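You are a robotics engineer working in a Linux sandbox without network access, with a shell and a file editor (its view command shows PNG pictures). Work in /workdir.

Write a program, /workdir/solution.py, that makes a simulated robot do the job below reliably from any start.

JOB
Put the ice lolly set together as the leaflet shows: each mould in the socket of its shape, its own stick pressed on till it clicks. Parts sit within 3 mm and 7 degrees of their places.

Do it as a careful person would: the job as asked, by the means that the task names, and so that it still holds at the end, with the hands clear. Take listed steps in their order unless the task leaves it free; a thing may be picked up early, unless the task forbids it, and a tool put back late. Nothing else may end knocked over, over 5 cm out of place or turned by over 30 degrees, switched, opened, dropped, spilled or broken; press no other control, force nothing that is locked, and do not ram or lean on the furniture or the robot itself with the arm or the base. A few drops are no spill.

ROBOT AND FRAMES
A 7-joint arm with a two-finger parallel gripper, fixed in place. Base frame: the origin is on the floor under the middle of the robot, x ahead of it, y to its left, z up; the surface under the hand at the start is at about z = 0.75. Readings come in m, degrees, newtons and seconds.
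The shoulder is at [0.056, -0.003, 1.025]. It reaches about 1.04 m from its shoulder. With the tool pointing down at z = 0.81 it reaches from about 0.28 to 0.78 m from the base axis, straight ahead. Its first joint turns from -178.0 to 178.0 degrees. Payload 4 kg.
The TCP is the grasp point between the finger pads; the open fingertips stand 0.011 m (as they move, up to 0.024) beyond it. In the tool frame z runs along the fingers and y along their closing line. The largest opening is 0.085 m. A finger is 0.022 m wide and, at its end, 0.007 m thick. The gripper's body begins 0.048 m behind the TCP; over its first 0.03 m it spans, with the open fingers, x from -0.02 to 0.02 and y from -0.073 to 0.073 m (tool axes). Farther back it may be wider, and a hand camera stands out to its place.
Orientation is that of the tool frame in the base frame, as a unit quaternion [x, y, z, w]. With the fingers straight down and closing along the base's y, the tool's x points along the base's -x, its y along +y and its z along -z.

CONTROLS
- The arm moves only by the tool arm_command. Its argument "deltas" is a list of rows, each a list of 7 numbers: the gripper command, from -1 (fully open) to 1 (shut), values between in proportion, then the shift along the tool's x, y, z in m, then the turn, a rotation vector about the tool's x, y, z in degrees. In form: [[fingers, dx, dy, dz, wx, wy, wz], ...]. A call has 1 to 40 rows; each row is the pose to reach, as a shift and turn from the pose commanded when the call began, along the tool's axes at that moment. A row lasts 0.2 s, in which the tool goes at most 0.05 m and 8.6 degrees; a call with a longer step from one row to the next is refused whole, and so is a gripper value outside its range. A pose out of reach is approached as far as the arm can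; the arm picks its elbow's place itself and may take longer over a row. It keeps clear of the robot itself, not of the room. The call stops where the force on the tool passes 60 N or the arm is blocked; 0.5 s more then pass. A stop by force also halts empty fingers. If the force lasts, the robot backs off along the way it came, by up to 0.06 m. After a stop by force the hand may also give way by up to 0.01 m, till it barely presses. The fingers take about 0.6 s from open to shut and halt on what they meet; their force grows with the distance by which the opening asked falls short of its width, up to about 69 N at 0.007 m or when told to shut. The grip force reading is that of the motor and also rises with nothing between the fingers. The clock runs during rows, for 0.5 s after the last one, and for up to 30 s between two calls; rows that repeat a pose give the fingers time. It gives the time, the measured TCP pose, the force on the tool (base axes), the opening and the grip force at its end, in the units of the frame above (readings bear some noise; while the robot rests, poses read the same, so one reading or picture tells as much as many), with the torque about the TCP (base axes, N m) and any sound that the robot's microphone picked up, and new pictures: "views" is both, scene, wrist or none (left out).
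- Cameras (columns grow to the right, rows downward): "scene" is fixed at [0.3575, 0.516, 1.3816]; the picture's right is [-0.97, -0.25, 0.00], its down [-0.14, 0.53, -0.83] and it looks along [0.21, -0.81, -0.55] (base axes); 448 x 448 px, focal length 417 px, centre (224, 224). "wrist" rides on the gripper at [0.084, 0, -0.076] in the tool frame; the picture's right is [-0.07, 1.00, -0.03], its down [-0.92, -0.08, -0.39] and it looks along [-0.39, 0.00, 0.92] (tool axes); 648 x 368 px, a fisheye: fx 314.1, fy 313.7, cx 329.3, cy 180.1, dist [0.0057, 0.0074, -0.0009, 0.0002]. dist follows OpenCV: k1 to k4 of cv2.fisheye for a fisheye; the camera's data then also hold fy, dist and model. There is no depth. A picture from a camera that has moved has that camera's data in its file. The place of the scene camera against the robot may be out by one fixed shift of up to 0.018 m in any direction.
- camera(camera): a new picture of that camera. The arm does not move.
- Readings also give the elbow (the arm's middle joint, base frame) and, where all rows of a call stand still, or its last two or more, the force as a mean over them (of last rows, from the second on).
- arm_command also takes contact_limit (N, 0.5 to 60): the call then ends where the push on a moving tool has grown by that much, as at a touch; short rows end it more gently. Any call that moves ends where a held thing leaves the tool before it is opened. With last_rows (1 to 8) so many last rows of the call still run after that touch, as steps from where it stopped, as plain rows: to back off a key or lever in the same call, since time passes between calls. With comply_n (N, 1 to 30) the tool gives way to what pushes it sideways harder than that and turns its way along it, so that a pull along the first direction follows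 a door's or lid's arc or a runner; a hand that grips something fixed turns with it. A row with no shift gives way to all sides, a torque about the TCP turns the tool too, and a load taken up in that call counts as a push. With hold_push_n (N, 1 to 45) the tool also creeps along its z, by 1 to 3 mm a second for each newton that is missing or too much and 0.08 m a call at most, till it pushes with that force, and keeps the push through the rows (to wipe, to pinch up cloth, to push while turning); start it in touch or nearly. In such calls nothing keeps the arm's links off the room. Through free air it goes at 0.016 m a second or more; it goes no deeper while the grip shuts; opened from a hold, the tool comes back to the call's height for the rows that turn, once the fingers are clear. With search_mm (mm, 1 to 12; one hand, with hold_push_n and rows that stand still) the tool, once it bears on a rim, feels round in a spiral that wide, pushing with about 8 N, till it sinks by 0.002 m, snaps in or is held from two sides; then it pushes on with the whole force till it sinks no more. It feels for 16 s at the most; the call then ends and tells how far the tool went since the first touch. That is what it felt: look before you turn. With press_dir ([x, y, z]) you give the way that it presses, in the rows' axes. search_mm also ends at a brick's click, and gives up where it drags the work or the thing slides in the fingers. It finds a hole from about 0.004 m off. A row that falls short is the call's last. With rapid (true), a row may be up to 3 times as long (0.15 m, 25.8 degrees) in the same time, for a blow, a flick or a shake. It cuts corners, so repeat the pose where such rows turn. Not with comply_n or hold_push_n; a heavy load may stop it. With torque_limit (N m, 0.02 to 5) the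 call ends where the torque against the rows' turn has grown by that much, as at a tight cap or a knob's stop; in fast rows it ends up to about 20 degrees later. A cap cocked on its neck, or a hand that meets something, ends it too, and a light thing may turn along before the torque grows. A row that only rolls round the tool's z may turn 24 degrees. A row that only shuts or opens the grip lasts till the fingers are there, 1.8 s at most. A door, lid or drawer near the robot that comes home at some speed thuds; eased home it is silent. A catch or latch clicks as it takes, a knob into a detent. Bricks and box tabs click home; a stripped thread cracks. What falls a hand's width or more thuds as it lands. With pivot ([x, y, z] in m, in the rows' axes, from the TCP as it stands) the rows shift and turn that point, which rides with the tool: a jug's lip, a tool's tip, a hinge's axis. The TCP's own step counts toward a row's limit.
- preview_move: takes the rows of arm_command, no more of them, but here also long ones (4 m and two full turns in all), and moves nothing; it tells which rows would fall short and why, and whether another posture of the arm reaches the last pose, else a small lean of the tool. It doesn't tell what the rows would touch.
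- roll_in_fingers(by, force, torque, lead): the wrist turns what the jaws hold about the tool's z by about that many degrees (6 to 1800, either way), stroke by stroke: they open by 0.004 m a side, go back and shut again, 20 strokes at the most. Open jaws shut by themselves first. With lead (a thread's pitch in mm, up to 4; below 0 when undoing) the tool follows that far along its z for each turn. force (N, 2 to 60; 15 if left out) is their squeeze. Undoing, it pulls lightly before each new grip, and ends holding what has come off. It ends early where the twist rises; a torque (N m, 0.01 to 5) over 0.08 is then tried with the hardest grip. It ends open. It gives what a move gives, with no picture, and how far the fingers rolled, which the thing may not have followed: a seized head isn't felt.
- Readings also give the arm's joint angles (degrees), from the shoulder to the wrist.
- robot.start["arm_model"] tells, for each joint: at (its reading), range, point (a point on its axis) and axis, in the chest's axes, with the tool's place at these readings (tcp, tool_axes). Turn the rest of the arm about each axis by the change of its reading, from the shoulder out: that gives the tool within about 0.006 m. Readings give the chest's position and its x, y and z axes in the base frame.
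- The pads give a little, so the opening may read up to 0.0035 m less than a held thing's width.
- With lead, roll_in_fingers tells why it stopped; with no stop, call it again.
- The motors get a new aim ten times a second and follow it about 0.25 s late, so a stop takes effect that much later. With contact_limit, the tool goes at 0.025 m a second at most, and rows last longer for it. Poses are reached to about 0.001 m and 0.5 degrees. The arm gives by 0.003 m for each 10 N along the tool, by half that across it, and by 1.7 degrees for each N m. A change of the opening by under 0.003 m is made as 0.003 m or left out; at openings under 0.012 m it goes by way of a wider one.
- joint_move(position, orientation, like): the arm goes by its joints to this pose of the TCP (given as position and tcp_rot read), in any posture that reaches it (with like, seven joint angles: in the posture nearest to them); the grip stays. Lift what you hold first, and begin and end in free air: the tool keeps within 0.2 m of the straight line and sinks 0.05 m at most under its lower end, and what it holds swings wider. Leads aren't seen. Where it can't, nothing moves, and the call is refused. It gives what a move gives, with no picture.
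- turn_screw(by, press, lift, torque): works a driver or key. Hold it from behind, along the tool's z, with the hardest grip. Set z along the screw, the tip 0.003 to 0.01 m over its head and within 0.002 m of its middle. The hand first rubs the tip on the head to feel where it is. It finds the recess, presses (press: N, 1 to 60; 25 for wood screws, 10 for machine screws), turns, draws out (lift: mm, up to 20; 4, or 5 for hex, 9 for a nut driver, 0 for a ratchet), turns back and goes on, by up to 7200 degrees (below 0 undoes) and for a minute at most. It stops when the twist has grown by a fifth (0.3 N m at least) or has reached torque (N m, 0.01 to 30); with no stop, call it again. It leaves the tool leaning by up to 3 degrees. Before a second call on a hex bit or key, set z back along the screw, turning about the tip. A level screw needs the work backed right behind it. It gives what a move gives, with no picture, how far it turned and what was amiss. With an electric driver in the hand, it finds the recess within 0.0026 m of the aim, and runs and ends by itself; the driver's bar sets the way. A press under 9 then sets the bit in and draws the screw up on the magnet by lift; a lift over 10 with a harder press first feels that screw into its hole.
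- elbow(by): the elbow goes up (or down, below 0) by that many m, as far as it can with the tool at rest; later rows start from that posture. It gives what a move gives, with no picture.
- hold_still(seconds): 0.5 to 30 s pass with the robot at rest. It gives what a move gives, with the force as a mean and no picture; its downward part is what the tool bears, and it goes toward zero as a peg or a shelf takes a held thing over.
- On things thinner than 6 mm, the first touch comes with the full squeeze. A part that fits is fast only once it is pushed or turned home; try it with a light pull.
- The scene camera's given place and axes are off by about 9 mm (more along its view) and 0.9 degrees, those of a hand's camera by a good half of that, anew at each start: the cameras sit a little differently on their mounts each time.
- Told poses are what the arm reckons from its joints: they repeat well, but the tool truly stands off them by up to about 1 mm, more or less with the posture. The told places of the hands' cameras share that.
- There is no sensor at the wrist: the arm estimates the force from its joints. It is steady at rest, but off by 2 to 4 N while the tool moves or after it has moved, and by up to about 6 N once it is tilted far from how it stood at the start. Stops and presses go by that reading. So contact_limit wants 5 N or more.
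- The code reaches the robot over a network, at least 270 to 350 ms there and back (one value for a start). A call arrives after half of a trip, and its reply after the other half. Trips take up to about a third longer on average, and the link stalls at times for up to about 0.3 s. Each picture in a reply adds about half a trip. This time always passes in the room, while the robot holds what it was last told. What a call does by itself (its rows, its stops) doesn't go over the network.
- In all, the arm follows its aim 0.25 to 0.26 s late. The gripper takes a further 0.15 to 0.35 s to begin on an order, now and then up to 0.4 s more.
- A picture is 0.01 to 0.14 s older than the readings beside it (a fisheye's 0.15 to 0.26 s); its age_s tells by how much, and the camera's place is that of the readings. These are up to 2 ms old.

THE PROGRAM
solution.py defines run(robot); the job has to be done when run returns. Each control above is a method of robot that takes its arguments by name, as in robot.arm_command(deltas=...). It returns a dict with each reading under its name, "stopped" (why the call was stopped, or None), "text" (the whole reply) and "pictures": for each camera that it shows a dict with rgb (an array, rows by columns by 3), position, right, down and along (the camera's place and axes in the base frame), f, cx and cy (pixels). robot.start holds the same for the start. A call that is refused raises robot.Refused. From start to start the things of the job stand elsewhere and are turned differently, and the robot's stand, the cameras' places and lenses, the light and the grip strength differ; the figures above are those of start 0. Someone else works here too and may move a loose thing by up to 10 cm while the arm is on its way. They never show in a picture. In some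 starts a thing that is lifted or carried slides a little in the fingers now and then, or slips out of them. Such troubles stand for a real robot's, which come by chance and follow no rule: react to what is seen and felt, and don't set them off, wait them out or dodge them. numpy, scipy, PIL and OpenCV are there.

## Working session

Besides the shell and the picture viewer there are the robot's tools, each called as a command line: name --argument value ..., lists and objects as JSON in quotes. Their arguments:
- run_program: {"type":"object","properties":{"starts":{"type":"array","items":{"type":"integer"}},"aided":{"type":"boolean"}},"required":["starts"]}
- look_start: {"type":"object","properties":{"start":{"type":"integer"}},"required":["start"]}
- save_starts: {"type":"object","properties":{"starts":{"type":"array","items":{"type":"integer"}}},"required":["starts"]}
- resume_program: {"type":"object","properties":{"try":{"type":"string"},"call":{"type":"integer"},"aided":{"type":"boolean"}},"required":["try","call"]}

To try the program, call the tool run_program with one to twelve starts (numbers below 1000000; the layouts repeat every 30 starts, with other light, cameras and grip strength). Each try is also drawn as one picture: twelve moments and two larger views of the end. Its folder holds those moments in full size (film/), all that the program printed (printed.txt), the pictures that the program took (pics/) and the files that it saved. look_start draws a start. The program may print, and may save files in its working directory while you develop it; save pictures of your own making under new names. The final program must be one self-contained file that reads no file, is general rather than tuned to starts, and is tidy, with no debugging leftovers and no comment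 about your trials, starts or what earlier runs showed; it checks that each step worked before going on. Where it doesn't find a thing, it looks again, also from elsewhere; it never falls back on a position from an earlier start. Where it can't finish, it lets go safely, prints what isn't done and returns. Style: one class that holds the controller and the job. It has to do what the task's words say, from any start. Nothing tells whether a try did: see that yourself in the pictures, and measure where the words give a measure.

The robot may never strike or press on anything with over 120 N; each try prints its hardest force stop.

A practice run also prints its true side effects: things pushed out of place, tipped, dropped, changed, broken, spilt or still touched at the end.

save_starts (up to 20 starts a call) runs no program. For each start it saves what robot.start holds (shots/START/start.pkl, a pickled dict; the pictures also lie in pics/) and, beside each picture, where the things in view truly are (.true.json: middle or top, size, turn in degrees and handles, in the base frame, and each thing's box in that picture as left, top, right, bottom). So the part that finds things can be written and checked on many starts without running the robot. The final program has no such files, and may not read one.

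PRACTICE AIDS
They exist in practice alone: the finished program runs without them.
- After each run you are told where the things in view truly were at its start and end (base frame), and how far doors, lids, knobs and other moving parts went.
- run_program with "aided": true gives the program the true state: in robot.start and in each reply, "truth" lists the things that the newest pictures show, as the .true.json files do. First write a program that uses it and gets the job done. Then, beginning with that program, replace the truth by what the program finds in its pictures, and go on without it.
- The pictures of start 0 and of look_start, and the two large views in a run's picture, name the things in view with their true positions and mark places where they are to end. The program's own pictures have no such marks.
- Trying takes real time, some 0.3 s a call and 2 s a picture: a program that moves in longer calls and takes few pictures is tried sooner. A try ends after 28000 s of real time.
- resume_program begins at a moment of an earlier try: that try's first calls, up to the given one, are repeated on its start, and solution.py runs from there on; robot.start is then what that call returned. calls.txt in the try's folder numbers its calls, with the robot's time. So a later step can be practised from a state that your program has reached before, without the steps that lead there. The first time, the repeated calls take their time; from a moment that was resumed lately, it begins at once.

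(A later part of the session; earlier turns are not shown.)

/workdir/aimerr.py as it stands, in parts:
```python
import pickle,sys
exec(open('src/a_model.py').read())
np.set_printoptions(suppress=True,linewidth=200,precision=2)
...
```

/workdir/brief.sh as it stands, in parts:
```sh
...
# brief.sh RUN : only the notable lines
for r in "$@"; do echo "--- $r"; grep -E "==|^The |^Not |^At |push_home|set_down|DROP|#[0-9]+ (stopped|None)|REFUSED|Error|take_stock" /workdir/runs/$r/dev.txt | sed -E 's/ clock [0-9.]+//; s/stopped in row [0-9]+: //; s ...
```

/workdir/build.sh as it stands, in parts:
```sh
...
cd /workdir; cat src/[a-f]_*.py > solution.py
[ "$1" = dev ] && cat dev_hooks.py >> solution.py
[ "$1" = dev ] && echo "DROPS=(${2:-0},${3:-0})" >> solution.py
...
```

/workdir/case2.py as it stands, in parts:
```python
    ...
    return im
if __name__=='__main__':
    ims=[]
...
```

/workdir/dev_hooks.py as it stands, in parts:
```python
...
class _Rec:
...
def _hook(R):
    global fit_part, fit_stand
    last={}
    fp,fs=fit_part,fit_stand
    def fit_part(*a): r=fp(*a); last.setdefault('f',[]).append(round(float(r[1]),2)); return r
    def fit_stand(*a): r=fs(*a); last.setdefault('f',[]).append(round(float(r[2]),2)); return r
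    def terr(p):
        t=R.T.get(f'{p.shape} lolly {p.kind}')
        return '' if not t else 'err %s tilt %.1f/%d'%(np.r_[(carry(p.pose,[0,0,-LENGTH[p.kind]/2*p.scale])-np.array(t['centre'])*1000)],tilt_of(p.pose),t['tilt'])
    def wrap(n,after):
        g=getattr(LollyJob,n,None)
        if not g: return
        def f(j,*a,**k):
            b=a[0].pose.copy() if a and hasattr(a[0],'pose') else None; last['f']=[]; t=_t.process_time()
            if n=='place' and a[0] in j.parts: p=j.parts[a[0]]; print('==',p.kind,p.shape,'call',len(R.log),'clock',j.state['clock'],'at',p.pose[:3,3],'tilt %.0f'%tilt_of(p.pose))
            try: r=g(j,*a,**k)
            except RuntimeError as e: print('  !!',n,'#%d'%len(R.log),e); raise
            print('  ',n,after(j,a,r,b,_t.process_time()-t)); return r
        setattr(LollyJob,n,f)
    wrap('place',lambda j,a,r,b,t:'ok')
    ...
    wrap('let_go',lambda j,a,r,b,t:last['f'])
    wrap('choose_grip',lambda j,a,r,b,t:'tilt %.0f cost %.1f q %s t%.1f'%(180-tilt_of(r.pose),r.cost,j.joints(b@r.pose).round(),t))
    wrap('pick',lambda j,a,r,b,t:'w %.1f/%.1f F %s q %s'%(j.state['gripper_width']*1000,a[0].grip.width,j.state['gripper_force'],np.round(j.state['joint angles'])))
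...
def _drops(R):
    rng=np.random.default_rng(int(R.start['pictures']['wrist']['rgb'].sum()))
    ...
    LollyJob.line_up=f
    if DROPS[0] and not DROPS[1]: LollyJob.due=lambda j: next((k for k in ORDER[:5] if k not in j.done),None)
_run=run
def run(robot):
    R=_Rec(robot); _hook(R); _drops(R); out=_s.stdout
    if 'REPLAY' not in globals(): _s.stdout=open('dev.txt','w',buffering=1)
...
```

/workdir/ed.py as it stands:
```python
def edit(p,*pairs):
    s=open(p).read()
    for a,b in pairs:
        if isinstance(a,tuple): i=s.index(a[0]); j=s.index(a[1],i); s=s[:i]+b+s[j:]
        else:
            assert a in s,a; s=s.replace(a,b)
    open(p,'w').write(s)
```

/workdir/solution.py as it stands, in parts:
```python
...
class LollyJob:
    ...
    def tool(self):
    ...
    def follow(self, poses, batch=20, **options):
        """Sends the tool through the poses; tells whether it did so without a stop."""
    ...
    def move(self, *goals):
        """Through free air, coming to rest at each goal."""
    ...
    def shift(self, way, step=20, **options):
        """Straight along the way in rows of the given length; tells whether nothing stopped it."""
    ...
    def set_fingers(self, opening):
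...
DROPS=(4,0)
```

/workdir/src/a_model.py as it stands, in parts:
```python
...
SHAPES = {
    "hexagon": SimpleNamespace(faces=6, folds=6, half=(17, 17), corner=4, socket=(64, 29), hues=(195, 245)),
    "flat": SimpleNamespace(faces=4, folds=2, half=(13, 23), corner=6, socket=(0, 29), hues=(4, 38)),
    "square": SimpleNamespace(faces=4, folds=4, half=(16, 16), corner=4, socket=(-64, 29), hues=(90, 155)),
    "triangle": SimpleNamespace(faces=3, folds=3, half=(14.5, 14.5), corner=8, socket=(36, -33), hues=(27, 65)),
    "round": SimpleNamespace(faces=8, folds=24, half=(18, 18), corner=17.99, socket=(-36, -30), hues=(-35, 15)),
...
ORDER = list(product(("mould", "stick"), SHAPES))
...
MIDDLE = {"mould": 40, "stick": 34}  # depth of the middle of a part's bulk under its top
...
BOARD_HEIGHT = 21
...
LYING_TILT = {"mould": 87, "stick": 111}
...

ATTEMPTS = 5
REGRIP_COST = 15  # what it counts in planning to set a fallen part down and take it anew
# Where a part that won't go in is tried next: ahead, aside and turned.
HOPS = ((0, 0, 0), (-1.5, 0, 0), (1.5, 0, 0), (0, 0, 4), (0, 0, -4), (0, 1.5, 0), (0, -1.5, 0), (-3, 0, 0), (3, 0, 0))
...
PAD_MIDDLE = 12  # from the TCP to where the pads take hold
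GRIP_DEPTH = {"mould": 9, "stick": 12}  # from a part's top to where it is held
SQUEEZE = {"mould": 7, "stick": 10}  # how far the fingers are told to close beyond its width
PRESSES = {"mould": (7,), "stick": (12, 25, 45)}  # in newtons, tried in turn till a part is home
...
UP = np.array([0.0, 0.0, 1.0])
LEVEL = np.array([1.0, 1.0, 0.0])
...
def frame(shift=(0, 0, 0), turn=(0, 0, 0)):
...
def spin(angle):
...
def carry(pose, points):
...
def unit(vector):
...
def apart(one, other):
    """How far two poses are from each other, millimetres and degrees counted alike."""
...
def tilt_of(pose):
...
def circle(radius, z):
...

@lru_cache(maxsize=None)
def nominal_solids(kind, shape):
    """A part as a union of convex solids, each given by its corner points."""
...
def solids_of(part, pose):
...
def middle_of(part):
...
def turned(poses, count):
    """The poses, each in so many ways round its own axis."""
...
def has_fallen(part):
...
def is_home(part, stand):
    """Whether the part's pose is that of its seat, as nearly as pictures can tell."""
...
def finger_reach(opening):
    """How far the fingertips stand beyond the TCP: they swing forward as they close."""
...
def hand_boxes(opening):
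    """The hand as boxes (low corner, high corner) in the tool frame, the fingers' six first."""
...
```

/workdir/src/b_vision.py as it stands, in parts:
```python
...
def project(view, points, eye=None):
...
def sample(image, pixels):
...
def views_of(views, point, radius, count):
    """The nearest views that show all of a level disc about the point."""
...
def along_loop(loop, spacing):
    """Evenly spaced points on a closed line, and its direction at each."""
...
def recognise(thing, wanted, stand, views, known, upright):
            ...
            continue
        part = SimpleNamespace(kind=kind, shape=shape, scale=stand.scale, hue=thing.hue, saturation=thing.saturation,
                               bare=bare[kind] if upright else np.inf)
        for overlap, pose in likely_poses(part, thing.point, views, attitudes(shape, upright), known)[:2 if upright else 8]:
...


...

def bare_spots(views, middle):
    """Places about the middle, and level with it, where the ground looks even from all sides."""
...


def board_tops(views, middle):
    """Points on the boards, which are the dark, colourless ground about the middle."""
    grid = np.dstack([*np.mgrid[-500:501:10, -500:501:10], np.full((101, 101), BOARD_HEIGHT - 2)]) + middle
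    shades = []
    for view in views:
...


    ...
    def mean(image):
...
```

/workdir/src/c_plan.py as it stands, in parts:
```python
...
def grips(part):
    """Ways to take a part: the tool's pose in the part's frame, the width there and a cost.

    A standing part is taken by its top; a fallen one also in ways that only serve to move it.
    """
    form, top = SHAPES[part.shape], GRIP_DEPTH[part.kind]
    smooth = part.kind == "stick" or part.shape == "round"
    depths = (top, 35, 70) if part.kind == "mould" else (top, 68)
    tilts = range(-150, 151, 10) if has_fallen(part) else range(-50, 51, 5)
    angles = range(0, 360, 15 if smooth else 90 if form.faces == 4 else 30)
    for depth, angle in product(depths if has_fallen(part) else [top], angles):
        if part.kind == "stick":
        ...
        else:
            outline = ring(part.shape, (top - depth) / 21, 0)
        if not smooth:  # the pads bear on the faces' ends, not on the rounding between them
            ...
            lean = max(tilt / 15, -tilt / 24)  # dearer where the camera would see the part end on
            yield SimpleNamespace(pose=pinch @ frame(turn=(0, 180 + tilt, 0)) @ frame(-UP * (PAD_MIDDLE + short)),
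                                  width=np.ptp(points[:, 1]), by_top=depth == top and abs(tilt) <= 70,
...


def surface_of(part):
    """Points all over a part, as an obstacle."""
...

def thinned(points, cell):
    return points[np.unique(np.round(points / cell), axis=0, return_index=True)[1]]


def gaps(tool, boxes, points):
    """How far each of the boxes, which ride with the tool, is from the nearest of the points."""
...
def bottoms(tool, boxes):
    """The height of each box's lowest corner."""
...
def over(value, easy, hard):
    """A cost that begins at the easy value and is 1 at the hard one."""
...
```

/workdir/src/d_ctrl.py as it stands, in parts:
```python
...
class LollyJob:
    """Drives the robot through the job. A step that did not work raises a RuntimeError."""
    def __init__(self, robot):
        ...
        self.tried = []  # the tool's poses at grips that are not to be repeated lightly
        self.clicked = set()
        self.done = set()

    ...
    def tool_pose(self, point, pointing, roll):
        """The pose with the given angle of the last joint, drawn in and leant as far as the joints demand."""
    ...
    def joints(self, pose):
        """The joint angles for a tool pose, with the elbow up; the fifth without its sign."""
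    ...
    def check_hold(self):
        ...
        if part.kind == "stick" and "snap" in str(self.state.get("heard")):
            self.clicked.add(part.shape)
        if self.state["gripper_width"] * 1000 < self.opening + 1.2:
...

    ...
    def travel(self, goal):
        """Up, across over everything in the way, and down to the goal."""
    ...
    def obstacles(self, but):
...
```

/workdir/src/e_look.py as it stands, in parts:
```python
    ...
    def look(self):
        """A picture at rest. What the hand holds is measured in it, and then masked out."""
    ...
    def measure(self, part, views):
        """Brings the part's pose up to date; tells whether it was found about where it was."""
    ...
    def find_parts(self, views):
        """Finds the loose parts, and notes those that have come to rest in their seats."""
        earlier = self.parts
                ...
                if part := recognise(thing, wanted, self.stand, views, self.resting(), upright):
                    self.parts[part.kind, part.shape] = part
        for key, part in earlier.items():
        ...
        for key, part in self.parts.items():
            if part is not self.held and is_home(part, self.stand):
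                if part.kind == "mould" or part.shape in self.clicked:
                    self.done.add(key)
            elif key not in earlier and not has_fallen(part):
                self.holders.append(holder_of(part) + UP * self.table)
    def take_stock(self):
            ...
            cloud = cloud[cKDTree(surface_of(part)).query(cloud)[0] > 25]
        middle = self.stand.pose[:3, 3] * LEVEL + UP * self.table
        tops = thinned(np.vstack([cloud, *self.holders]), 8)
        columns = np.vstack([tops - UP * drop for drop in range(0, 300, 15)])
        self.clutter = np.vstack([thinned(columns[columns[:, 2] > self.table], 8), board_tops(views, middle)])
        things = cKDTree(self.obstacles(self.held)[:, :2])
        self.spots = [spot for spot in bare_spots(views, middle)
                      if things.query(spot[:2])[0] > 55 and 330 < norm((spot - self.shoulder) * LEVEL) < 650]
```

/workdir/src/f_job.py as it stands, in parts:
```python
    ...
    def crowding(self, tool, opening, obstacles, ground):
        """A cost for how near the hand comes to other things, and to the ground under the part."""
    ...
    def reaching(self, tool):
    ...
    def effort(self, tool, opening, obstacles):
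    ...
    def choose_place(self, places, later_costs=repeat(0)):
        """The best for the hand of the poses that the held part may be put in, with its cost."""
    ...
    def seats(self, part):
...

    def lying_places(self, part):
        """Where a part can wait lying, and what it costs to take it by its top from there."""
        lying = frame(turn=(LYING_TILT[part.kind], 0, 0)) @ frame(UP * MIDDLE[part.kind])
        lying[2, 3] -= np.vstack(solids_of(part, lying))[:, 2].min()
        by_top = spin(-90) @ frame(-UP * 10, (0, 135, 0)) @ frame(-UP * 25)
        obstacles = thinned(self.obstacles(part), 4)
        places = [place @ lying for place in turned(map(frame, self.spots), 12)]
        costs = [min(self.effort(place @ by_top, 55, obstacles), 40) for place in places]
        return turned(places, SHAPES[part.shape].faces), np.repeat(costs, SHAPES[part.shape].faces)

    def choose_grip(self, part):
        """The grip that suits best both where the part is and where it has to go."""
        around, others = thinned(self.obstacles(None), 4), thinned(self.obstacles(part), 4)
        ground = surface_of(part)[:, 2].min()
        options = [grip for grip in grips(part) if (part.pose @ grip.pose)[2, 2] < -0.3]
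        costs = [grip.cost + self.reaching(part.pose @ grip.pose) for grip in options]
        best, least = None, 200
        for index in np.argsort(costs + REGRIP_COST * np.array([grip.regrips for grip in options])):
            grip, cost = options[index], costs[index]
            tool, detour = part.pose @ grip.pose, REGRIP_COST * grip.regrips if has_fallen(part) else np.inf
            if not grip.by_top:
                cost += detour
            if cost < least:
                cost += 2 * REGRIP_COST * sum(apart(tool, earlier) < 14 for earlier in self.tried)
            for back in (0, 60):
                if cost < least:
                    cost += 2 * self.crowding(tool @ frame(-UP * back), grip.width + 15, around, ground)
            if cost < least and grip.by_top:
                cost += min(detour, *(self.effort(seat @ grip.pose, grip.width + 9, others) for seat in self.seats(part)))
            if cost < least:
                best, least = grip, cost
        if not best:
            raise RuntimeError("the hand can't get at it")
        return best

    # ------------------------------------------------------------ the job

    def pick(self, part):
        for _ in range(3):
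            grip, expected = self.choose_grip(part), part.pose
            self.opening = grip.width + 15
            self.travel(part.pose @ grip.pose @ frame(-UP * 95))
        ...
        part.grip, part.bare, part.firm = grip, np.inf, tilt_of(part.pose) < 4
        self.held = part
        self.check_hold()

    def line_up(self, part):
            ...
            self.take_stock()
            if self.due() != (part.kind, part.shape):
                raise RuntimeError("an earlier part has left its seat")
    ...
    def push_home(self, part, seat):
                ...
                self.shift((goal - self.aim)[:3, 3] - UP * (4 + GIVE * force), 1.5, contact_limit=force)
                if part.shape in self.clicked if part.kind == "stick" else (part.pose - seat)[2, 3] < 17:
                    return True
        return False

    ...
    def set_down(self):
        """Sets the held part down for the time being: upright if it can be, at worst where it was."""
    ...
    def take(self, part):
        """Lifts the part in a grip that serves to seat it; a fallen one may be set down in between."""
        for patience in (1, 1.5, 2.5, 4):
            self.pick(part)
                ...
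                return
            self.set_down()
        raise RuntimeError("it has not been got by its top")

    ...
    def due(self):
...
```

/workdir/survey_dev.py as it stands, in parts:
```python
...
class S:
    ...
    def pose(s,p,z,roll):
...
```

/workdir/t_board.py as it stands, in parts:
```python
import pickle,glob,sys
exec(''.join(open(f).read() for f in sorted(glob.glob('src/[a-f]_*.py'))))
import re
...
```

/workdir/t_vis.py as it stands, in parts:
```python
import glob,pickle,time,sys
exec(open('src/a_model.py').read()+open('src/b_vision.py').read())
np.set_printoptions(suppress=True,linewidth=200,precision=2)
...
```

View /workdir/v/a.png

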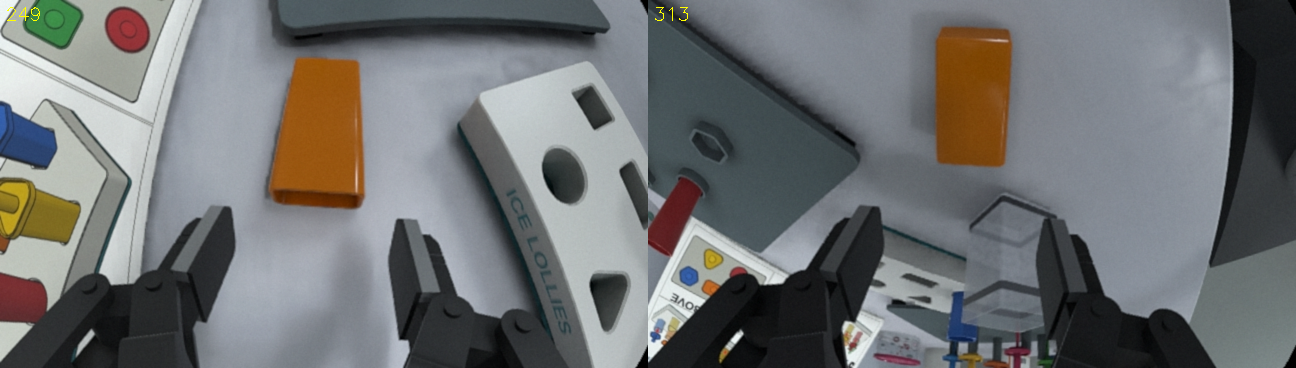

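```bash
cd /workdir && cat > t_grip.py <<'E'
import pickle,sys,glob
exec(''.join(open(f).read() for f in sorted(glob.glob('src/[a-f]_*.py'))))
np.set_printoptions(suppress=True,linewidth=200,precision=0)
def load(a):
    name,(d,args)=[c for c in pickle.load(open(f'v/case_{a}.pkl','rb')) if c[0]=='choose_grip'][0]
    j=LollyJob.__new__(LollyJob); j.__dict__.update(d); return j,args[0]
if __name__=='__main__':
  for a in sys.argv[1:]:
    j,p=load(a); around,others=thinned(j.obstacles(None),4),thinned(j.obstacles(p),4); ground=surface_of(p)[:,2].min()
    print(a,p.pose[:3,3],'axis',p.pose[:3,2]*100,'x',p.pose[:3,0]*100,'ground %.1f'%(ground-j.table)); R=[]
    for g in grips(p):
        T=p.pose@g.pose
        if g.by_top and T[2,2]<-0.3 and (r:=j.reaching(T))<50:
            B=hand_boxes(g.width+15)
            c=[2*j.crowding(T@frame(-UP*b),g.width+15,around,ground) for b in (0,60)]
            R.append((g.cost+r+sum(c),'tilt %.0f own %.1f reach %.1f crowd %.0f %.0f seat %.0f q %s gap %s low %s'%(np.degrees(np.arctan2(inv(g.pose)[0,2],-inv(g.pose)[2,2])),g.cost,r,*c,min(j.effort(s@g.pose,g.width+9,others) for s in j.seats(p)),j.joints(T),gaps(T,B,around)[:9],(bottoms(T,B)-j.table)[[0,3,6,8]])))
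    for c,s in sorted(R)[:2]: print('   %.0f'%c,s.replace('. ',' '))
E
python3 t_grip.py 022_start25_{482,503,604,626} 022_start3_{245,311,332}
```

```text
022_start25_482 [734. -94. 766.] axis [ 94. -34.   5.] x [13. 49. 86.] ground -1.5
022_start25_503 [735. -94. 766.] axis [ 94. -34.   4.] x [14. 47. 87.] ground -1.4
022_start25_604 [445. -25. 763.] axis [-50.  87.   5.] x [-87. -50.   0.] ground 2.0
   18 tilt -70 own 13.8 reach 3.7 crowd 0 0 seat 179 q [   8   35    0  126   52   20 -118.] gap [ 7 14 18  6  6 17 38 42 52.] low [ 8  7 70 91.]
   18 tilt 70 own 16.0 reach 2.2 crowd 0 0 seat 176 q [  8  35   0 126  52  20  62.] gap [ 6  6 17  7 14 18 38 42 52.] low [ 7  8 70 91.]
022_start25_626 [425. -59. 763.] axis [-100.    0.    5.] x [  -0. -100.   -0.] ground 1.4
   116 tilt -70 own 9.8 reach 1.3 crowd 104 0 seat 34 q [-38  41   0 125  66  38  94.] gap [ 3 10 27  8 15 15 47 54 53.] low [-3 25 45 63.]
   118 tilt 70 own 12.0 reach 1.6 crowd 104 0 seat inf q [-38  41   0 125  66  38 -86.] gap [ 7 14 15  3 10 27 47 54 53.] low [25 -3 45 63.]
022_start3_245 [683.  -3. 759.] axis [  1. 100.   5.] x [-100.    1.    0.] ground 1.7
   9 tilt -70 own 7.8 reach 1.2 crowd 0 0 seat inf q [   7   60    0   62   19   62 -107.] gap [ 7 14 20  8 15 19 49 39 54.] low [ 8  8 69 91.]
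   10 tilt 70 own 10.0 reach 0.0 crowd 0 0 seat inf q [ 7 60  0 62 19 62 73.] gap [ 8 15 19  7 14 20 49 39 54.] low [ 8  8 69 91.]
022_start3_311 [ 362. -141.  759.] axis [50. 86.  5.] x [-87.  50.  -0.] ground 1.1
   34 tilt -70 own 9.8 reach 4.2 crowd 20 0 seat inf q [ -11   35    0  125   34   30 -140.] gap [ 8 15 12  8 15 23 12 22  7.] low [11 11 72 94.]
   40 tilt -70 own 7.8 reach 4.4 crowd 27 0 seat inf q [ -11   36    0  125   34   29 -141.] gap [ 8 15 12  8 15 19 12 22  4.] low [ 7  8 69 90.]
022_start3_332 [ 342. -136.  759.] axis [ -0. 100.   5.] x [-100.   -0.   -0.] ground 1.4
   39 tilt -70 own 9.8 reach 9.1 crowd 20 0 seat inf q [ -10   32    0  137   64   19 -143.] gap [ 7 14 24  8 15 10 10 20  7.] low [12 12 73 94.]
   43 tilt -70 own 7.8 reach 9.7 crowd 25 0 seat inf q [ -10   33    0  137   67   18 -145.] gap [ 7 14 20  8 15 10 10 20  4.] low [ 8  8 69 90.]
```

```bash
cd /workdir
python3 - <<'E'
from ed import edit
edit('t_grip.py',("    for c,s in sorted(R)[:2]: print('   %.0f'%c,s.replace('. ',' '))","""    for t in (60,50,40):
        for c,s in sorted(r for r in R if abs(int(r[1].split()[1]))==t)[:1]: print('   %.0f'%c,s.replace('. ',' '))"""))
E
python3 t_grip.py 022_start25_{604,626} 022_start3_{245,311}; python3 - <<'E'
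import sys; sys.argv=['x']
exec(open('/workdir/t_grip.py').read().split("if __name__")[0])
ims=[]
for a in ('022_start25_604','022_start3_311'):
    j,p=load(a); im=np.full((600,600,3),255,np.uint8); O=j.obstacles(None); px=lambda q:(int(300-q[1]/2),int(560-q[0]/2))
    for q in O[np.argsort(O[:,2])]: cv2.circle(im,px(q),2,cv2.applyColorMap(np.uint8([[np.clip(q[2]-j.table,0,255)]]),cv2.COLORMAP_JET)[0,0].tolist(),-1)
    for s in j.spots: cv2.circle(im,px(s),6,(0,0,0))
    ims.append(im)
cv2.imwrite('v/a.png',np.hstack(ims))
E
```

```text
022_start25_604 [445. -25. 763.] axis [-50.  87.   5.] x [-87. -50.   0.] ground 2.0
   25 tilt 60 own 18.0 reach 2.6 crowd 4 0 seat 53 q [ 17  37   0 129  76  27  30.] gap [ 4  6 14  7 14 18 35 39 44.] low [10 10 66 81.]
   70 tilt 50 own 16.7 reach 3.9 crowd 49 0 seat 7 q [ 26  42   0 131  85  37  12.] gap [ 4  3  9  7 14 18 27 34 34.] low [ 8  8 57 65.]
   210 tilt 40 own 15.3 reach 4.4 crowd 184 6 seat 3 q [ 33  49   0 130  86  47   1.] gap [ 2  0  4  7 14 18 19 28 22.] low [ 6  6 46 48.]
022_start25_626 [425. -59. 763.] axis [-100.    0.    5.] x [  -0. -100.   -0.] ground 1.4
   856 tilt -60 own 15.0 reach 9.3 crowd 809 23 seat 4 q [  41   63    0  133   90   61 -121.] gap [ 8 15 23  7 14  9  9 19 10.] low [ 39 -13   6  15.]
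   1434 tilt -50 own 14.2 reach 4.8 crowd 1127 288 seat 0 q [-59  64   0 125  78  63 118.] gap [  7  14  23   7  14  21  53  60 -41.] low [-14  38   1   7.]
   1562 tilt 40 own 15.3 reach 7.7 crowd 1260 278 seat 3 q [-63  69   0 133  90  67 -45.] gap [  7  14  21   8  15  23  53  60 -16.] low [ 37 -15  -4  -2.]
022_start3_245 [683.  -3. 759.] axis [  1. 100.   5.] x [-100.    1.    0.] ground 1.7
   10 tilt -60 own 7.0 reach 1.8 crowd 2 0 seat inf q [  12   63    0   60   29   67 -116.] gap [ 8 15 19  7 14 18 49 39 53.] low [ 7  6 62 77.]
   11 tilt -50 own 8.2 reach 2.4 crowd 0 0 seat inf q [  17   67    0   56   37   74 -123.] gap [ 8 15 23  7 14 22 53 39 42.] low [ 8  8 56 65.]
   12 tilt -40 own 6.8 reach 2.8 crowd 2 0 seat 7 q [  20   72    0   50   44   81 -127.] gap [ 7 14 23  7 14 22 53 39 28.] low [ 7  7 46 48.]
022_start3_311 [ 362. -141.  759.] axis [50. 86.  5.] x [-87.  50.  -0.] ground 1.1
   156 tilt 60 own 10.0 reach 0.0 crowd 125 21 seat inf q [ -3  40   0 121  41  39  27.] gap [ 8 15 18  8 15  3 -2  7 -2.] low [ 6  6 61 77.]
   430 tilt 50 own 6.7 reach 0.0 crowd 206 217 seat inf q [  3  46   0 117  43  48  19.] gap [  8  15  14   8  15  -4  -9  -0 -20.] low [ 1  1 49 58.]
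   739 tilt 40 own 9.3 reach 0.0 crowd 493 237 seat inf q [  8  52   0 111  43  58  15.] gap [  8  15  22   8  15 -13 -16  -9 -25.] low [ 6  6 45 47.]
```

View /workdir/v/a.png

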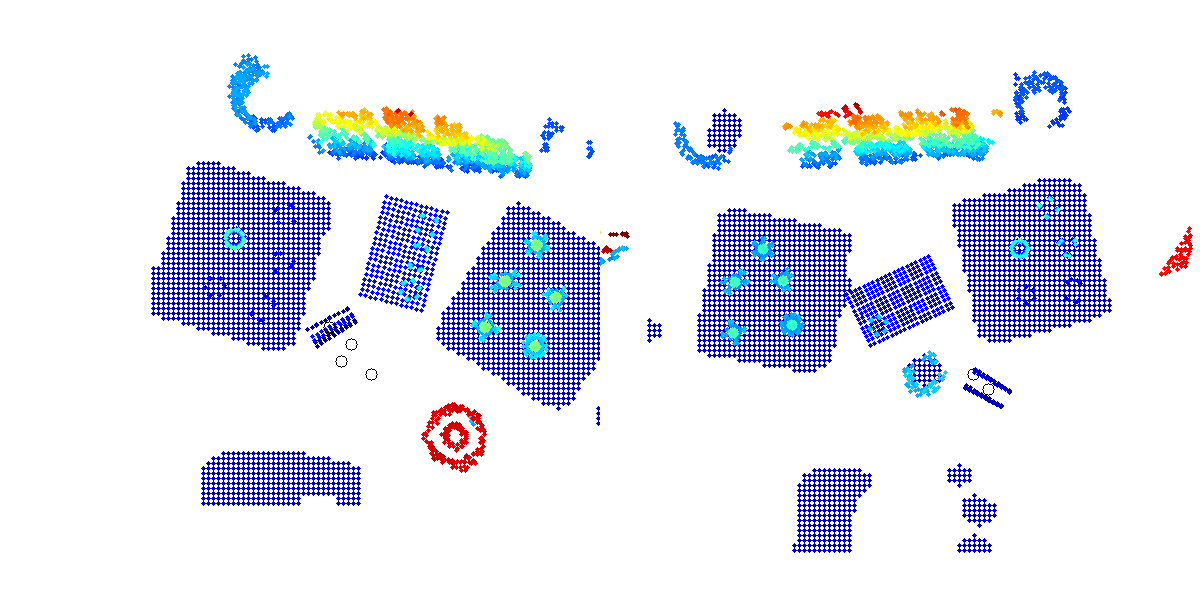

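```bash
cd /workdir && cat > exp_head.py <<'E'

def run(robot):
    j=LollyJob(robot); np.set_printoptions(suppress=True,precision=1)
    def say(tag,name,pic=True):
        if pic: j.follow([j.aim],views='wrist')
        t=[t for t in j.state.get('truth',[]) if t['name']==name]
        print(tag,j.tool()[:3,3],'w %.1f'%(j.state['gripper_width']*1000),j.state['ft_force'],t and (np.array(t[0]['centre'])*1000,t[0]['tilt']))
E
cat src/[a-f]_*.py exp_head.py > solution.py; cat >> solution.py <<'E'
    N='flat lolly mould'; j.opening=58.2
    say('open',N); j.set_fingers(36.2); say('shut',N)
    for i in range(3): j.shift(UP*58,12); say('up',N)
    for i in range(3): j.shift(UP*-100,38); j.shift(UP*100,38); say('shake',N)
E
python3 -m py_compile solution.py
```

```text
(no output)
```

resume_program --try "022_start3" --call 251 --aided true

```text
start 3: the program ran to its end; ended at 598 s after 18 calls; force stops 0; side effects: none; picture: runs/023_start3/film.png
truly, at the start (base frame, m): lolly stand middle [0.519, 0.002, 0.762], turned 115.0 degrees; round lolly mould middle [0.623, -0.238, 0.806], turned 128.0 degrees; square lolly mould middle [0.704, -0.296, 0.806], turned -52.0 degrees; flat lolly mould middle [0.538, -0.346, 0.806], turned 174.0 degrees; hexagon lolly mould middle [0.53, -0.251, 0.806], turned -120.0 degrees; triangle lolly mould middle [0.627, -0.333, 0.806], turned -26.0 degrees; round lolly stick middle [0.47, 0.216, 0.811], turned 64.0 degrees; square lolly stick middle [0.455, 0.333, 0.816], turned -27.0 degrees; flat lolly stick middle [0.556, 0.33, 0.816], turned -60.0 degrees; hexagon lolly stick middle [0.621, 0.274, 0.811], turned 1.0 degrees; triangle lolly stick middle [0.559, 0.234, 0.816], turned -120.0 degrees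; stick board middle [0.534, 0.258, 0.78], turned -100.0 degrees; kitchen scale middle [0.379, 0.573, 0.755], turned -124.0 degrees; kitchen scale tare button middle [0.277, 0.575, 0.765], slid to -0.0 (shut 0.0, open 0.002); spray bottle middle [0.629, 0.599, 0.881], turned 109.0 degrees; clear hopper middle [0.372, -0.05, 0.793], turned -147.0 degrees
truly, at the end (base frame, m): lolly stand middle [0.519, 0.001, 0.762], turned 115.0 degrees; round lolly mould middle [0.623, -0.238, 0.806], turned 128.0 degrees; square lolly mould middle [0.704, -0.296, 0.806], turned -52.0 degrees; flat lolly mould middle [0.682, 0.02, 0.757], turned -177.0 degrees; hexagon lolly mould middle [0.469, 0.044, 0.791], turned -125.0 degrees; triangle lolly mould middle [0.627, -0.333, 0.806], turned -26.0 degrees; round lolly stick middle [0.47, 0.216, 0.811], turned 64.0 degrees; square lolly stick middle [0.455, 0.333, 0.816], turned -27.0 degrees; flat lolly stick middle [0.556, 0.33, 0.816], turned -60.0 degrees; hexagon lolly stick middle [0.621, 0.274, 0.811], turned 1.0 degrees; triangle lolly stick middle [0.559, 0.234, 0.816], turned -120.0 degrees; lolly leaflet middle [0.869, 0.016, 0.879], turned -87.0 degrees; mould board middle [0.6, -0.263, 0.761], turned -76.0 degrees; stick board middle [0.534, 0.258, 0.78], turned -100.0 degrees; clear hopper middle [0.372, -0.05, 0.793], turned -147.0 degrees; medium lid middle [0.909, -0.282, 0.8], turned -100.0 degrees
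truly, parts that move: kitchen scale tare button slides from 0 (shut) to 2 (open) mm: -0 at the start, -0 to -0 on the way, -0 at the end
open [683.    0.8 770.9] w 58.8 [1.0, 0.1, -0.8] (array([683., -43., 757.]), 87)
shut [682.9   0.8 770.9] w 43.5 [0.9, 0.1, -1.0] (array([683., -43., 757.]), 87)
up [682.6   1.  829.1] w 42.9 [-0.2, -0.7, -1.2] (array([683., -43., 815.]), 87)
up [682.6   1.1 887.5] w 36.3 [1.1, -0.2, -0.3] (array([682.,  20., 757.]), 87)
up [682.3   1.  945.2] w 36.3 [-0.3, -1.3, 0.3] (array([682.,  20., 757.]), 87)
shake [682.4   1.1 945. ] w 36.3 [-0.6, -0.4, -1.2] (array([682.,  20., 757.]), 87)
shake [682.4   1.  945.3] w 36.3 [-0.6, 0.1, -0.2] (array([682.,  20., 757.]), 87)
shake [682.2   1.1 945. ] w 36.3 [0.3, -0.2, -0.6] (array([682.,  20., 757.]), 87)
```

```bash
cd /workdir; cat src/[a-f]_*.py exp_head.py > solution.py; cat >> solution.py <<'E'
    N='flat lolly mould'; j.opening=58.2; T=j.aim
    for dy,sq in ((0,7),(-8,7),(-16,7)):
        j.move(frame((0,dy,0))@T); j.set_fingers(43.2-sq); say('shut %d'%dy,N)
        j.shift(UP*8,2); say('up',N)
        for i in range(3): j.state=robot.hold_still(seconds=4); say('wait',N)
        j.shift(UP*-8,2); j.set_fingers(58)
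    j.move(frame((0,-8,0))@T); j.set_fingers(36.2)
    for i in range(3): j.shift(UP*58,12); say('up',N)
    for i in range(2): j.shift(UP*-100,38); j.shift(UP*100,38); say('shake',N)
E
python3 -m py_compile solution.py
```

```text
(no output)
```

resume_program --try "022_start3" --call 251 --aided true

```text
start 3: the program ran to its end; ended at 684 s after 53 calls; force stops 0; side effects: lolly flat is still touched; picture: runs/024_start3/film.png
truly, at the start (base frame, m): lolly stand middle [0.519, 0.002, 0.762], turned 115.0 degrees; round lolly mould middle [0.623, -0.238, 0.806], turned 128.0 degrees; square lolly mould middle [0.704, -0.296, 0.806], turned -52.0 degrees; flat lolly mould middle [0.538, -0.346, 0.806], turned 174.0 degrees; hexagon lolly mould middle [0.53, -0.251, 0.806], turned -120.0 degrees; triangle lolly mould middle [0.627, -0.333, 0.806], turned -26.0 degrees; round lolly stick middle [0.47, 0.216, 0.811], turned 64.0 degrees; square lolly stick middle [0.455, 0.333, 0.816], turned -27.0 degrees; flat lolly stick middle [0.556, 0.33, 0.816], turned -60.0 degrees; hexagon lolly stick middle [0.621, 0.274, 0.811], turned 1.0 degrees; triangle lolly stick middle [0.559, 0.234, 0.816], turned -120.0 degrees; stick board middle [0.534, 0.258, 0.78], turned -100.0 degrees; kitchen scale middle [0.379, 0.573, 0.755], turned -124.0 degrees; kitchen scale tare button middle [0.277, 0.575, 0.765], slid to -0.0 (shut 0.0, open 0.002); spray bottle middle [0.629, 0.599, 0.881], turned 109.0 degrees; clear hopper middle [0.372, -0.05, 0.793], turned -147.0 degrees
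truly, at the end (base frame, m): lolly stand middle [0.519, 0.001, 0.762], turned 115.0 degrees; round lolly mould middle [0.623, -0.238, 0.806], turned 128.0 degrees; square lolly mould middle [0.704, -0.296, 0.806], turned -52.0 degrees; flat lolly mould middle [0.683, -0.044, 0.931], turned -180.0 degrees; hexagon lolly mould middle [0.469, 0.044, 0.791], turned -125.0 degrees; triangle lolly mould middle [0.627, -0.333, 0.806], turned -26.0 degrees; round lolly stick middle [0.47, 0.216, 0.811], turned 64.0 degrees; square lolly stick middle [0.455, 0.333, 0.816], turned -27.0 degrees; flat lolly stick middle [0.556, 0.33, 0.816], turned -60.0 degrees; hexagon lolly stick middle [0.621, 0.274, 0.811], turned 1.0 degrees; triangle lolly stick middle [0.559, 0.234, 0.816], turned -120.0 degrees; lolly leaflet middle [0.869, 0.016, 0.879], turned -87.0 degrees; mould board middle [0.6, -0.263, 0.761], turned -76.0 degrees; clear hopper middle [0.372, -0.05, 0.793], turned -147.0 degrees; stick board middle [0.534, 0.258, 0.78], turned -100.0 degrees; medium lid middle [0.909, -0.282, 0.8], turned -100.0 degrees
truly, parts that move: kitchen scale tare button slides from 0 (shut) to 2 (open) mm: -0 at the start, -0 to -0 on the way, -0 at the end
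shut 0 [682.9   0.8 770.9] w 42.9 [0.9, 0.0, -0.7] (array([683., -43., 757.]), 87)
up [682.9   0.6 778.7] w 42.9 [1.0, -1.4, -1.0] (array([683., -44., 764.]), 87)
wait [682.9   0.6 778.7] w 42.9 [1.1, -1.4, -0.8] (array([683., -44., 764.]), 87)
wait [682.9   0.6 778.7] w 42.9 [1.1, -1.5, -0.6] (array([683., -44., 764.]), 87)
wait [682.9   0.6 778.7] w 42.9 [1.2, -1.3, -0.8] (array([683., -44., 764.]), 87)
shut -8 [683.   -7.1 771.2] w 42.9 [0.6, -1.2, -1.3] (array([683., -44., 757.]), 87)
up [683.   -6.9 778.6] w 42.9 [0.6, 0.6, -0.4] (array([683., -44., 764.]), 87)
wait [683.   -6.9 778.6] w 42.9 [0.9, 0.7, -0.4] (array([683., -44., 764.]), 87)
wait [683.   -6.9 778.6] w 42.9 [0.6, 0.9, -0.4] (array([683., -44., 764.]), 87)
wait [683.   -6.9 778.6] w 42.9 [0.5, 0.6, -0.3] (array([683., -44., 764.]), 87)
shut -16 [683.1 -14.8 771. ] w 42.3 [-0.4, -0.2, -0.3] (array([683., -44., 757.]), 87)
up [682.7 -15.  778.7] w 42.3 [-0.5, -0.4, -1.0] (array([682., -44., 764.]), 87)
wait [682.7 -15.  778.7] w 42.3 [-0.7, -0.8, -1.0] (array([682., -44., 764.]), 87)
wait [682.7 -15.  778.7] w 42.3 [-0.4, -0.6, -1.0] (array([683., -44., 764.]), 87)
wait [682.7 -15.1 778.7] w 42.3 [-0.4, -0.7, -0.9] (array([682., -44., 764.]), 87)
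up [683.   -7.6 828.5] w 42.9 [0.1, -1.2, -0.9] (array([683., -44., 815.]), 87)
up [682.5  -7.7 886.7] w 42.9 [0.0, 0.0, -0.8] (array([683., -44., 873.]), 87)
up [682.6  -7.2 944.3] w 42.9 [0.8, 0.3, 0.0] (array([683., -44., 930.]), 87)
shake [682.8  -8.  944.7] w 42.9 [0.0, -0.9, -0.3] (array([683., -44., 931.]), 87)
shake [683.1  -7.7 945. ] w 42.9 [0.1, 0.3, -0.8] (array([683., -44., 931.]), 87)
```

```bash
cd /workdir; python3 - <<'E'
from ed import edit
edit('src/a_model.py',
('ATTEMPTS = 5','ATTEMPTS = 7'),
('REGRIP_COST = 15  # what it counts in planning to set a fallen part down and take it anew\n',''))
edit('src/c_plan.py',
('''    A standing part is taken by its top; a fallen one also in ways that only serve to move it.
    """
    form, top = SHAPES[part.shape], GRIP_DEPTH[part.kind]
    smooth = part.kind == "stick" or part.shape == "round"
    depths = (top, 35, 70) if part.kind == "mould" else (top, 68)
''','''    A standing part is taken by its top; a fallen one also in ways that only serve to move it.
    The detour is what it costs to set the part down from that grip and to take it anew.
    """
    form = SHAPES[part.shape]
    smooth = part.kind == "stick" or part.shape == "round"
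    top, *lower = FALLEN_GRIP_DEPTHS[part.kind] if has_fallen(part) else [GRIP_DEPTH[part.kind]]
'''),
('product(depths if has_fallen(part) else [top], angles)','product([top, *lower], angles)'),
('(top - depth) / 21','(GRIP_DEPTH["mould"] - depth) / 21'),
(('            yield SimpleNamespace(pose=pinch','def thinned'),'''            by_top = depth == top and abs(tilt) <= 70
            detour = 38 if not by_top else 15 if part.kind == "mould" and abs(tilt) <= 50 else 26
            yield SimpleNamespace(pose=pinch @ frame(turn=(0, 180 + tilt, 0)) @ frame(-UP * (PAD_MIDDLE + short)),
                                  width=np.ptp(points[:, 1]), by_top=by_top, detour=detour if lower else np.inf,
                                  cost=min(lean ** 2, 2 * lean, 8) + short / 2 + 6 * on_corners)


def surface_of(part):
    """Points all over a part, as an obstacle."""
    loops = []
    for solid in nominal_solids(part.kind, part.shape):
        upper, lower = (solid[solid[:, 2] == z] for z in solid[[0, -1], 2])
        loops += [along_loop(loop, 7)[0] for loop in np.linspace(upper, lower, 2 + int(np.ptp(solid[:, 2]) / 10))]
    return carry(part.pose, np.vstack(loops) * part.scale)


'''))
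edit('src/a_model.py',
('SQUEEZE = {','FALLEN_GRIP_DEPTHS = {"mould": (14, 40, 70), "stick": (12, 68)}\nSQUEEZE = {'))
edit('src/b_vision.py',
(('def bare_spots','def board_tops'),'''def bare_spots(views, spots):
    """Those of the spots where the ground looks even from all sides."""
    disc = np.vstack([circle(radius, BOARD_HEIGHT / 2) for radius in range(4, 41, 4)])
    contrasts = np.ones(len(spots))
    for index, spot in enumerate(spots):
        shades = [sample(view.grey, project(view, disc + spot)[None]) for view in views_of(views, spot, 40, 3)]
        contrasts[index] = max((np.ptp(shade) / shade.max() for shade in shades), default=1)
    return spots[contrasts < max(0.3, contrasts.min(initial=0.9) + 0.03)]


'''),
('''    grid = np.dstack([*np.mgrid[-500:501:10, -500:501:10], np.full((101, 101), BOARD_HEIGHT - 2)]) + middle
''','''    grid = level_grid(middle + UP * (BOARD_HEIGHT - 2), 10)
'''))
edit('src/a_model.py',
('@lru_cache(maxsize=None)','''def level_grid(middle, cell):
    """Points in rows and columns over the square metre about the middle."""
    x, y = np.mgrid[-500:501:cell, -500:501:cell]
    return np.dstack([x, y, 0 * x]) + middle


@lru_cache(maxsize=None)'''))
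edit('src/e_look.py',
(('        middle = self.stand.pose[:3, 3] * LEVEL + UP * self.table\n','if things.query'),'''        middle = self.stand.pose[:3, 3] * LEVEL + UP * self.table
        tops, boards = thinned(np.vstack([cloud, *self.holders]), 8), board_tops(views, middle)
        columns = np.vstack([tops - UP * drop for drop in range(0, 300, 15)])
        self.clutter = np.vstack([thinned(columns[columns[:, 2] > self.table], 8), boards])
        spots = level_grid(middle, 30).reshape(-1, 3)
        in_reach = abs(norm((spots - self.shoulder) * LEVEL, axis=1) - 510) < 170
        on_table = cKDTree(np.vstack([boards, circle(110, 0) + middle])).query(spots)[0] < 140
        free = cKDTree(self.obstacles(self.held)[:, :2]).query(spots[:, :2])[0] > 55
        self.spots = bare_spots(views, spots[in_reach & on_table & free])
@@'''),
('@@if things.query(spot[:2])[0] > 55 and 330 < norm((spot - self.shoulder) * LEVEL) < 650]\n','\n'),
('''            if part is not self.held and is_home(part, self.stand):
                if part.kind == "mould" or part.shape in self.clicked:
                    self.done.add(key)
''','''            if key in self.pushed and is_home(part, self.stand):
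                self.done.add(key)
'''),
('and notes those that have come to rest in their seats','and notes those that were pushed home and are there after all'))
edit('src/d_ctrl.py',
('        self.clicked = set()\n','        self.pushed = set()  # the parts that went home since they were last taken\n'),
('self.clicked.add(part.shape)','self.pushed.add(part.key)'))
edit('src/b_vision.py',
('''        part = SimpleNamespace(kind=kind, shape=shape, scale=stand.scale, hue=thing.hue, saturation=thing.saturation,
                               bare=''','''        part = SimpleNamespace(key=(kind, shape), kind=kind, shape=shape, scale=stand.scale, hue=thing.hue,
                               saturation=thing.saturation, bare='''))
edit('src/e_look.py',('self.parts[part.kind, part.shape] = part','self.parts[part.key] = part'))
edit('src/f_job.py',
('self.due() != (part.kind, part.shape)','self.due() != part.key'),
('''                if part.shape in self.clicked if part.kind == "stick" else (part.pose - seat)[2, 3] < 17:
                    return True
''','''                if part.kind == "mould" and (part.pose - seat)[2, 3] < 17:
                    self.pushed.add(part.key)
                if part.key in self.pushed:
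                    return True
'''),
('''        self.held = part
        self.check_hold()''','''        self.held = part
        self.pushed.discard(part.key)
        self.check_hold()'''),
(('    def lying_places','            self.opening = grip.width + 15'),'''    def lying_places(self, part):
        """Where a part can wait lying, and what it costs to take it by its top from there."""
        lying = frame(turn=(LYING_TILT[part.kind], 0, 0)) @ frame(UP * MIDDLE[part.kind])
        by_top = spin(-90) @ frame(-UP * 14, (0, 135, 0)) @ frame(-UP * 20)
        heights = np.array([-np.vstack(solids_of(part, pose))[:, 2].min() for pose in turned([lying], 12)])
        obstacles = thinned(self.obstacles(part), 4)
        options = [(sum(self.effort(frame(UP * 18) @ place @ lying @ by_top @ frame(-UP * back), 62, obstacles)
                        for back in (0, 10, 60)), place @ lying) for place in turned(map(frame, self.spots), 12)]
        places, costs = [], []
        for cost, place in sorted(options, key=lambda option: option[0])[:100]:
            for height, rolled in zip(heights, turned([place], 12)):
                places.append(frame(UP * height) @ rolled)
                costs.append(min(cost, 50 + cost / 50) + (height - heights.min()) / 2)
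        return places, costs

    def choose_grip(self, part, patience):
        """The grip that suits best both where the part is and where it has to go, and its cost here."""
        around, others = thinned(self.obstacles(None), 4), thinned(self.obstacles(part), 4)
        ground = surface_of(part)[:, 2].min()
        options = [(grip.cost + self.reaching(part.pose @ grip.pose), grip)
                   for grip in grips(part) if (part.pose @ grip.pose)[2, 2] < -0.3]
        best, least = (None, np.inf), np.inf
        for cost, grip in sorted(options, key=lambda option: option[0]):
            tool, later = part.pose @ grip.pose, 0 if grip.by_top else grip.detour / patience
            if cost + later < least:
                cost += 30 * sum(apart(tool, earlier) < 14 for earlier in self.tried)
            for back in (0, 60):
                if cost + later < least and cost < 150:
                    cost += 2 * self.crowding(tool @ frame(-UP * back), grip.width + 15, around, ground)
            if cost + later < least and cost < 150:
                if grip.by_top:
                    later = min(grip.detour / patience,
                                *(self.effort(seat @ grip.pose, grip.width + 9, others) for seat in self.seats(part)))
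                if cost + later < least:
                    best, least = (grip, cost), cost + later
        return best

    def choose_drag(self, part):
        """The way to slide a fallen part into the open, and the tool's pose with the shut fingers on it."""
        points, others, middle = surface_of(part), thinned(self.obstacles(part), 4), middle_of(part)
        in_the_way = cKDTree(others[abs(others[:, 2] - points[:, 2].min() - 47) < 40, :2])

        def cost_of(way):
            room = in_the_way.query((points + np.linspace(0.1, 1, 10)[:, None, None] * way)[..., :2])[0]
            reach = norm((middle + way - self.shoulder) * LEVEL)
            return (100 * (room < 6).mean(1).max() + 10 * over(room[-1], 45, 10) / len(points)
                    + ((reach - 540) / 70) ** 2 + norm(way) / 100)

        def effort_of(tool):
            astray = norm(carry(tool, UP * finger_reach(0)) - touch)
            return 5 * astray + sum(self.effort(frame(way * share) @ tool, 0, others) for share in (0, 0.5, 1))

        way = min(np.vstack([circle(length, 0) for length in (30, 55, 80, 110)]), key=cost_of)
        touch = middle + UP * (middle[2] - points[:, 2].min()) - unit(way) * 5
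        outward = unit((middle - self.shoulder) * LEVEL)
        pointings = [unit(outward * lean + np.cross(UP, outward) * aside - UP)
                     for lean, aside in product((0, 0.3, 0.6, 0.9, 1.3), (0, -0.4, 0.4))]
        tool = min((self.tool_pose(touch - pointing * finger_reach(0), pointing, roll)
                    for pointing, roll in product(pointings, (0, -45, 45, -90, 90, -135, 135))), key=effort_of)
        if effort_of(tool) > 120:
            raise RuntimeError("the hand can't get at it")
        return way, tool

    # ------------------------------------------------------------ the job

    def drag(self, part):
        """Slides a fallen part under the fingertips to where there is more room to grip it."""
        self.opening = 30
        self.travel(frame(UP * 70) @ self.choose_drag(part)[1])
        if not self.measure(part, [self.look()]):
            raise RuntimeError("it is no longer where it was")
        way, tool = self.choose_drag(part)
        self.opening = 0
        self.move(frame(UP * 70) @ tool, frame(UP * 30) @ tool)
        self.shift(-UP * 38, 1.5, contact_limit=6)
        self.shift(-UP * 2)
        self.shift(way, 4, contact_limit=15)
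        self.shift(UP * 50, 12)
        part.pose = frame((self.aim - tool)[:3, 3] * LEVEL) @ part.pose

    def pick(self, part, patience=1):
        for _ in range(3):
            grip, expected = self.choose_grip(part, patience)[0], part.pose
            if not grip:
                raise RuntimeError("the hand can't get at it")
'''),
(('        for patience in (1, 1.5','            self.set_down()\n        raise'),'''        for patience in (1, 0.6, 0.4, 0.25):
            misses = sum(norm(earlier[:3, 3] - middle_of(part)) < 60 for earlier in self.tried)
            if has_fallen(part) and self.choose_grip(part, patience)[1] > 60 - 25 * misses:
                self.drag(part)
            self.pick(part, patience)
            self.shift((part.pose[:3, 2] if tilt_of(part.pose) < 45 else UP) * 58, 12)
            if part.grip.by_top and self.choose_place(self.seats(part))[1] <= part.grip.detour / patience:
                return
'''))
edit('dev_hooks.py',
("    wrap('choose_grip',lambda j,a,r,b,t:'tilt %.0f cost %.1f q %s t%.1f'%(180-tilt_of(r.pose),r.cost,j.joints(b@r.pose).round(),t))",
 "    wrap('choose_grip',lambda j,a,r,b,t:'tilt %.0f cost %.0f/%.0f q %s t%.1f'%(np.degrees(np.arctan2(inv(r[0].pose)[0,2],-inv(r[0].pose)[2,2])),r[0].cost,r[1],j.joints(b@r[0].pose).round(),t) if r[0] else 'none')\n    wrap('drag',lambda j,a,r,b,t:'#%d way %s q %s'%(len(R.log),(a[0].pose-b)[:2,3],np.round(j.state['joint angles'])))"),
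("    R=_Rec(robot); _hook(R)","""    if 'STATE' in globals():
        import base64,zlib; init=LollyJob.__init__
        def again(j,r):
            init(j,r); d=_p.loads(zlib.decompress(base64.b85decode(STATE)))
            vars(j).update({k:d[k] for k in ('mount','table','stand','parts','holders','done','surveys') if k in d}); j.pushed=set(j.done)
            for k,p in j.parts.items(): p.key=k
        LollyJob.__init__=again
    R=_Rec(robot); _hook(R)"""),
("    if DROPS[0] and not DROPS[1]: LollyJob.due=lambda j: next((k for k in ORDER[:5] if k not in j.done),None)","    LollyJob.due=lambda j: next((k for k in ORDER[:globals().get('UPTO',5 if DROPS[0] and not DROPS[1] else 10)] if k not in j.done),None)"))
E
cat > resume.py <<'E'
# resume.py RUN call UPTO : dev build that starts from the job state saved at that call (replay.py RUN call first)
import sys,os,pickle,zlib,base64
os.system('./build.sh dev'); d=pickle.load(open(f'v/case_{sys.argv[1]}_{sys.argv[2]}.pkl','rb'))[-1][1][0]
d={k:d[k] for k in ('mount','table','stand','parts','holders','done','surveys') if k in d}
open('solution.py','a').write(f'UPTO={sys.argv[3]}\nSTATE={base64.b85encode(zlib.compress(pickle.dumps(d)))!r}\n')
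E
sed -i 's/push_home|set_down|DROP/push_home|set_down|drag #|DROP/' brief.sh
grep -m3 "== mould square" runs/022_start22/dev.txt
(timeout 570 python3 replay.py 022_start2 88; timeout 400 python3 replay.py 022_start28 147 ) & timeout 570 python3 replay.py 022_start22 $(grep -m2 "== mould square" runs/022_start22/dev.txt | tail -1 | awk '{print $5}'); wait
```

```text
== mould square call 175 clock 391.2 at [688.9 132.5 854. ] tilt 0
== mould square call 217 clock 470.8 at [802.7  -7.6 761.5] tilt 83
== mould square call 251 clock 538.2 at [804.3  -7.1 755.6] tilt 88
88 ['survey', 'measure_stand', 'choose_grip']
217 ['survey', 'measure_stand', 'choose_grip']
147 ['survey', 'measure_stand', 'choose_grip']
```

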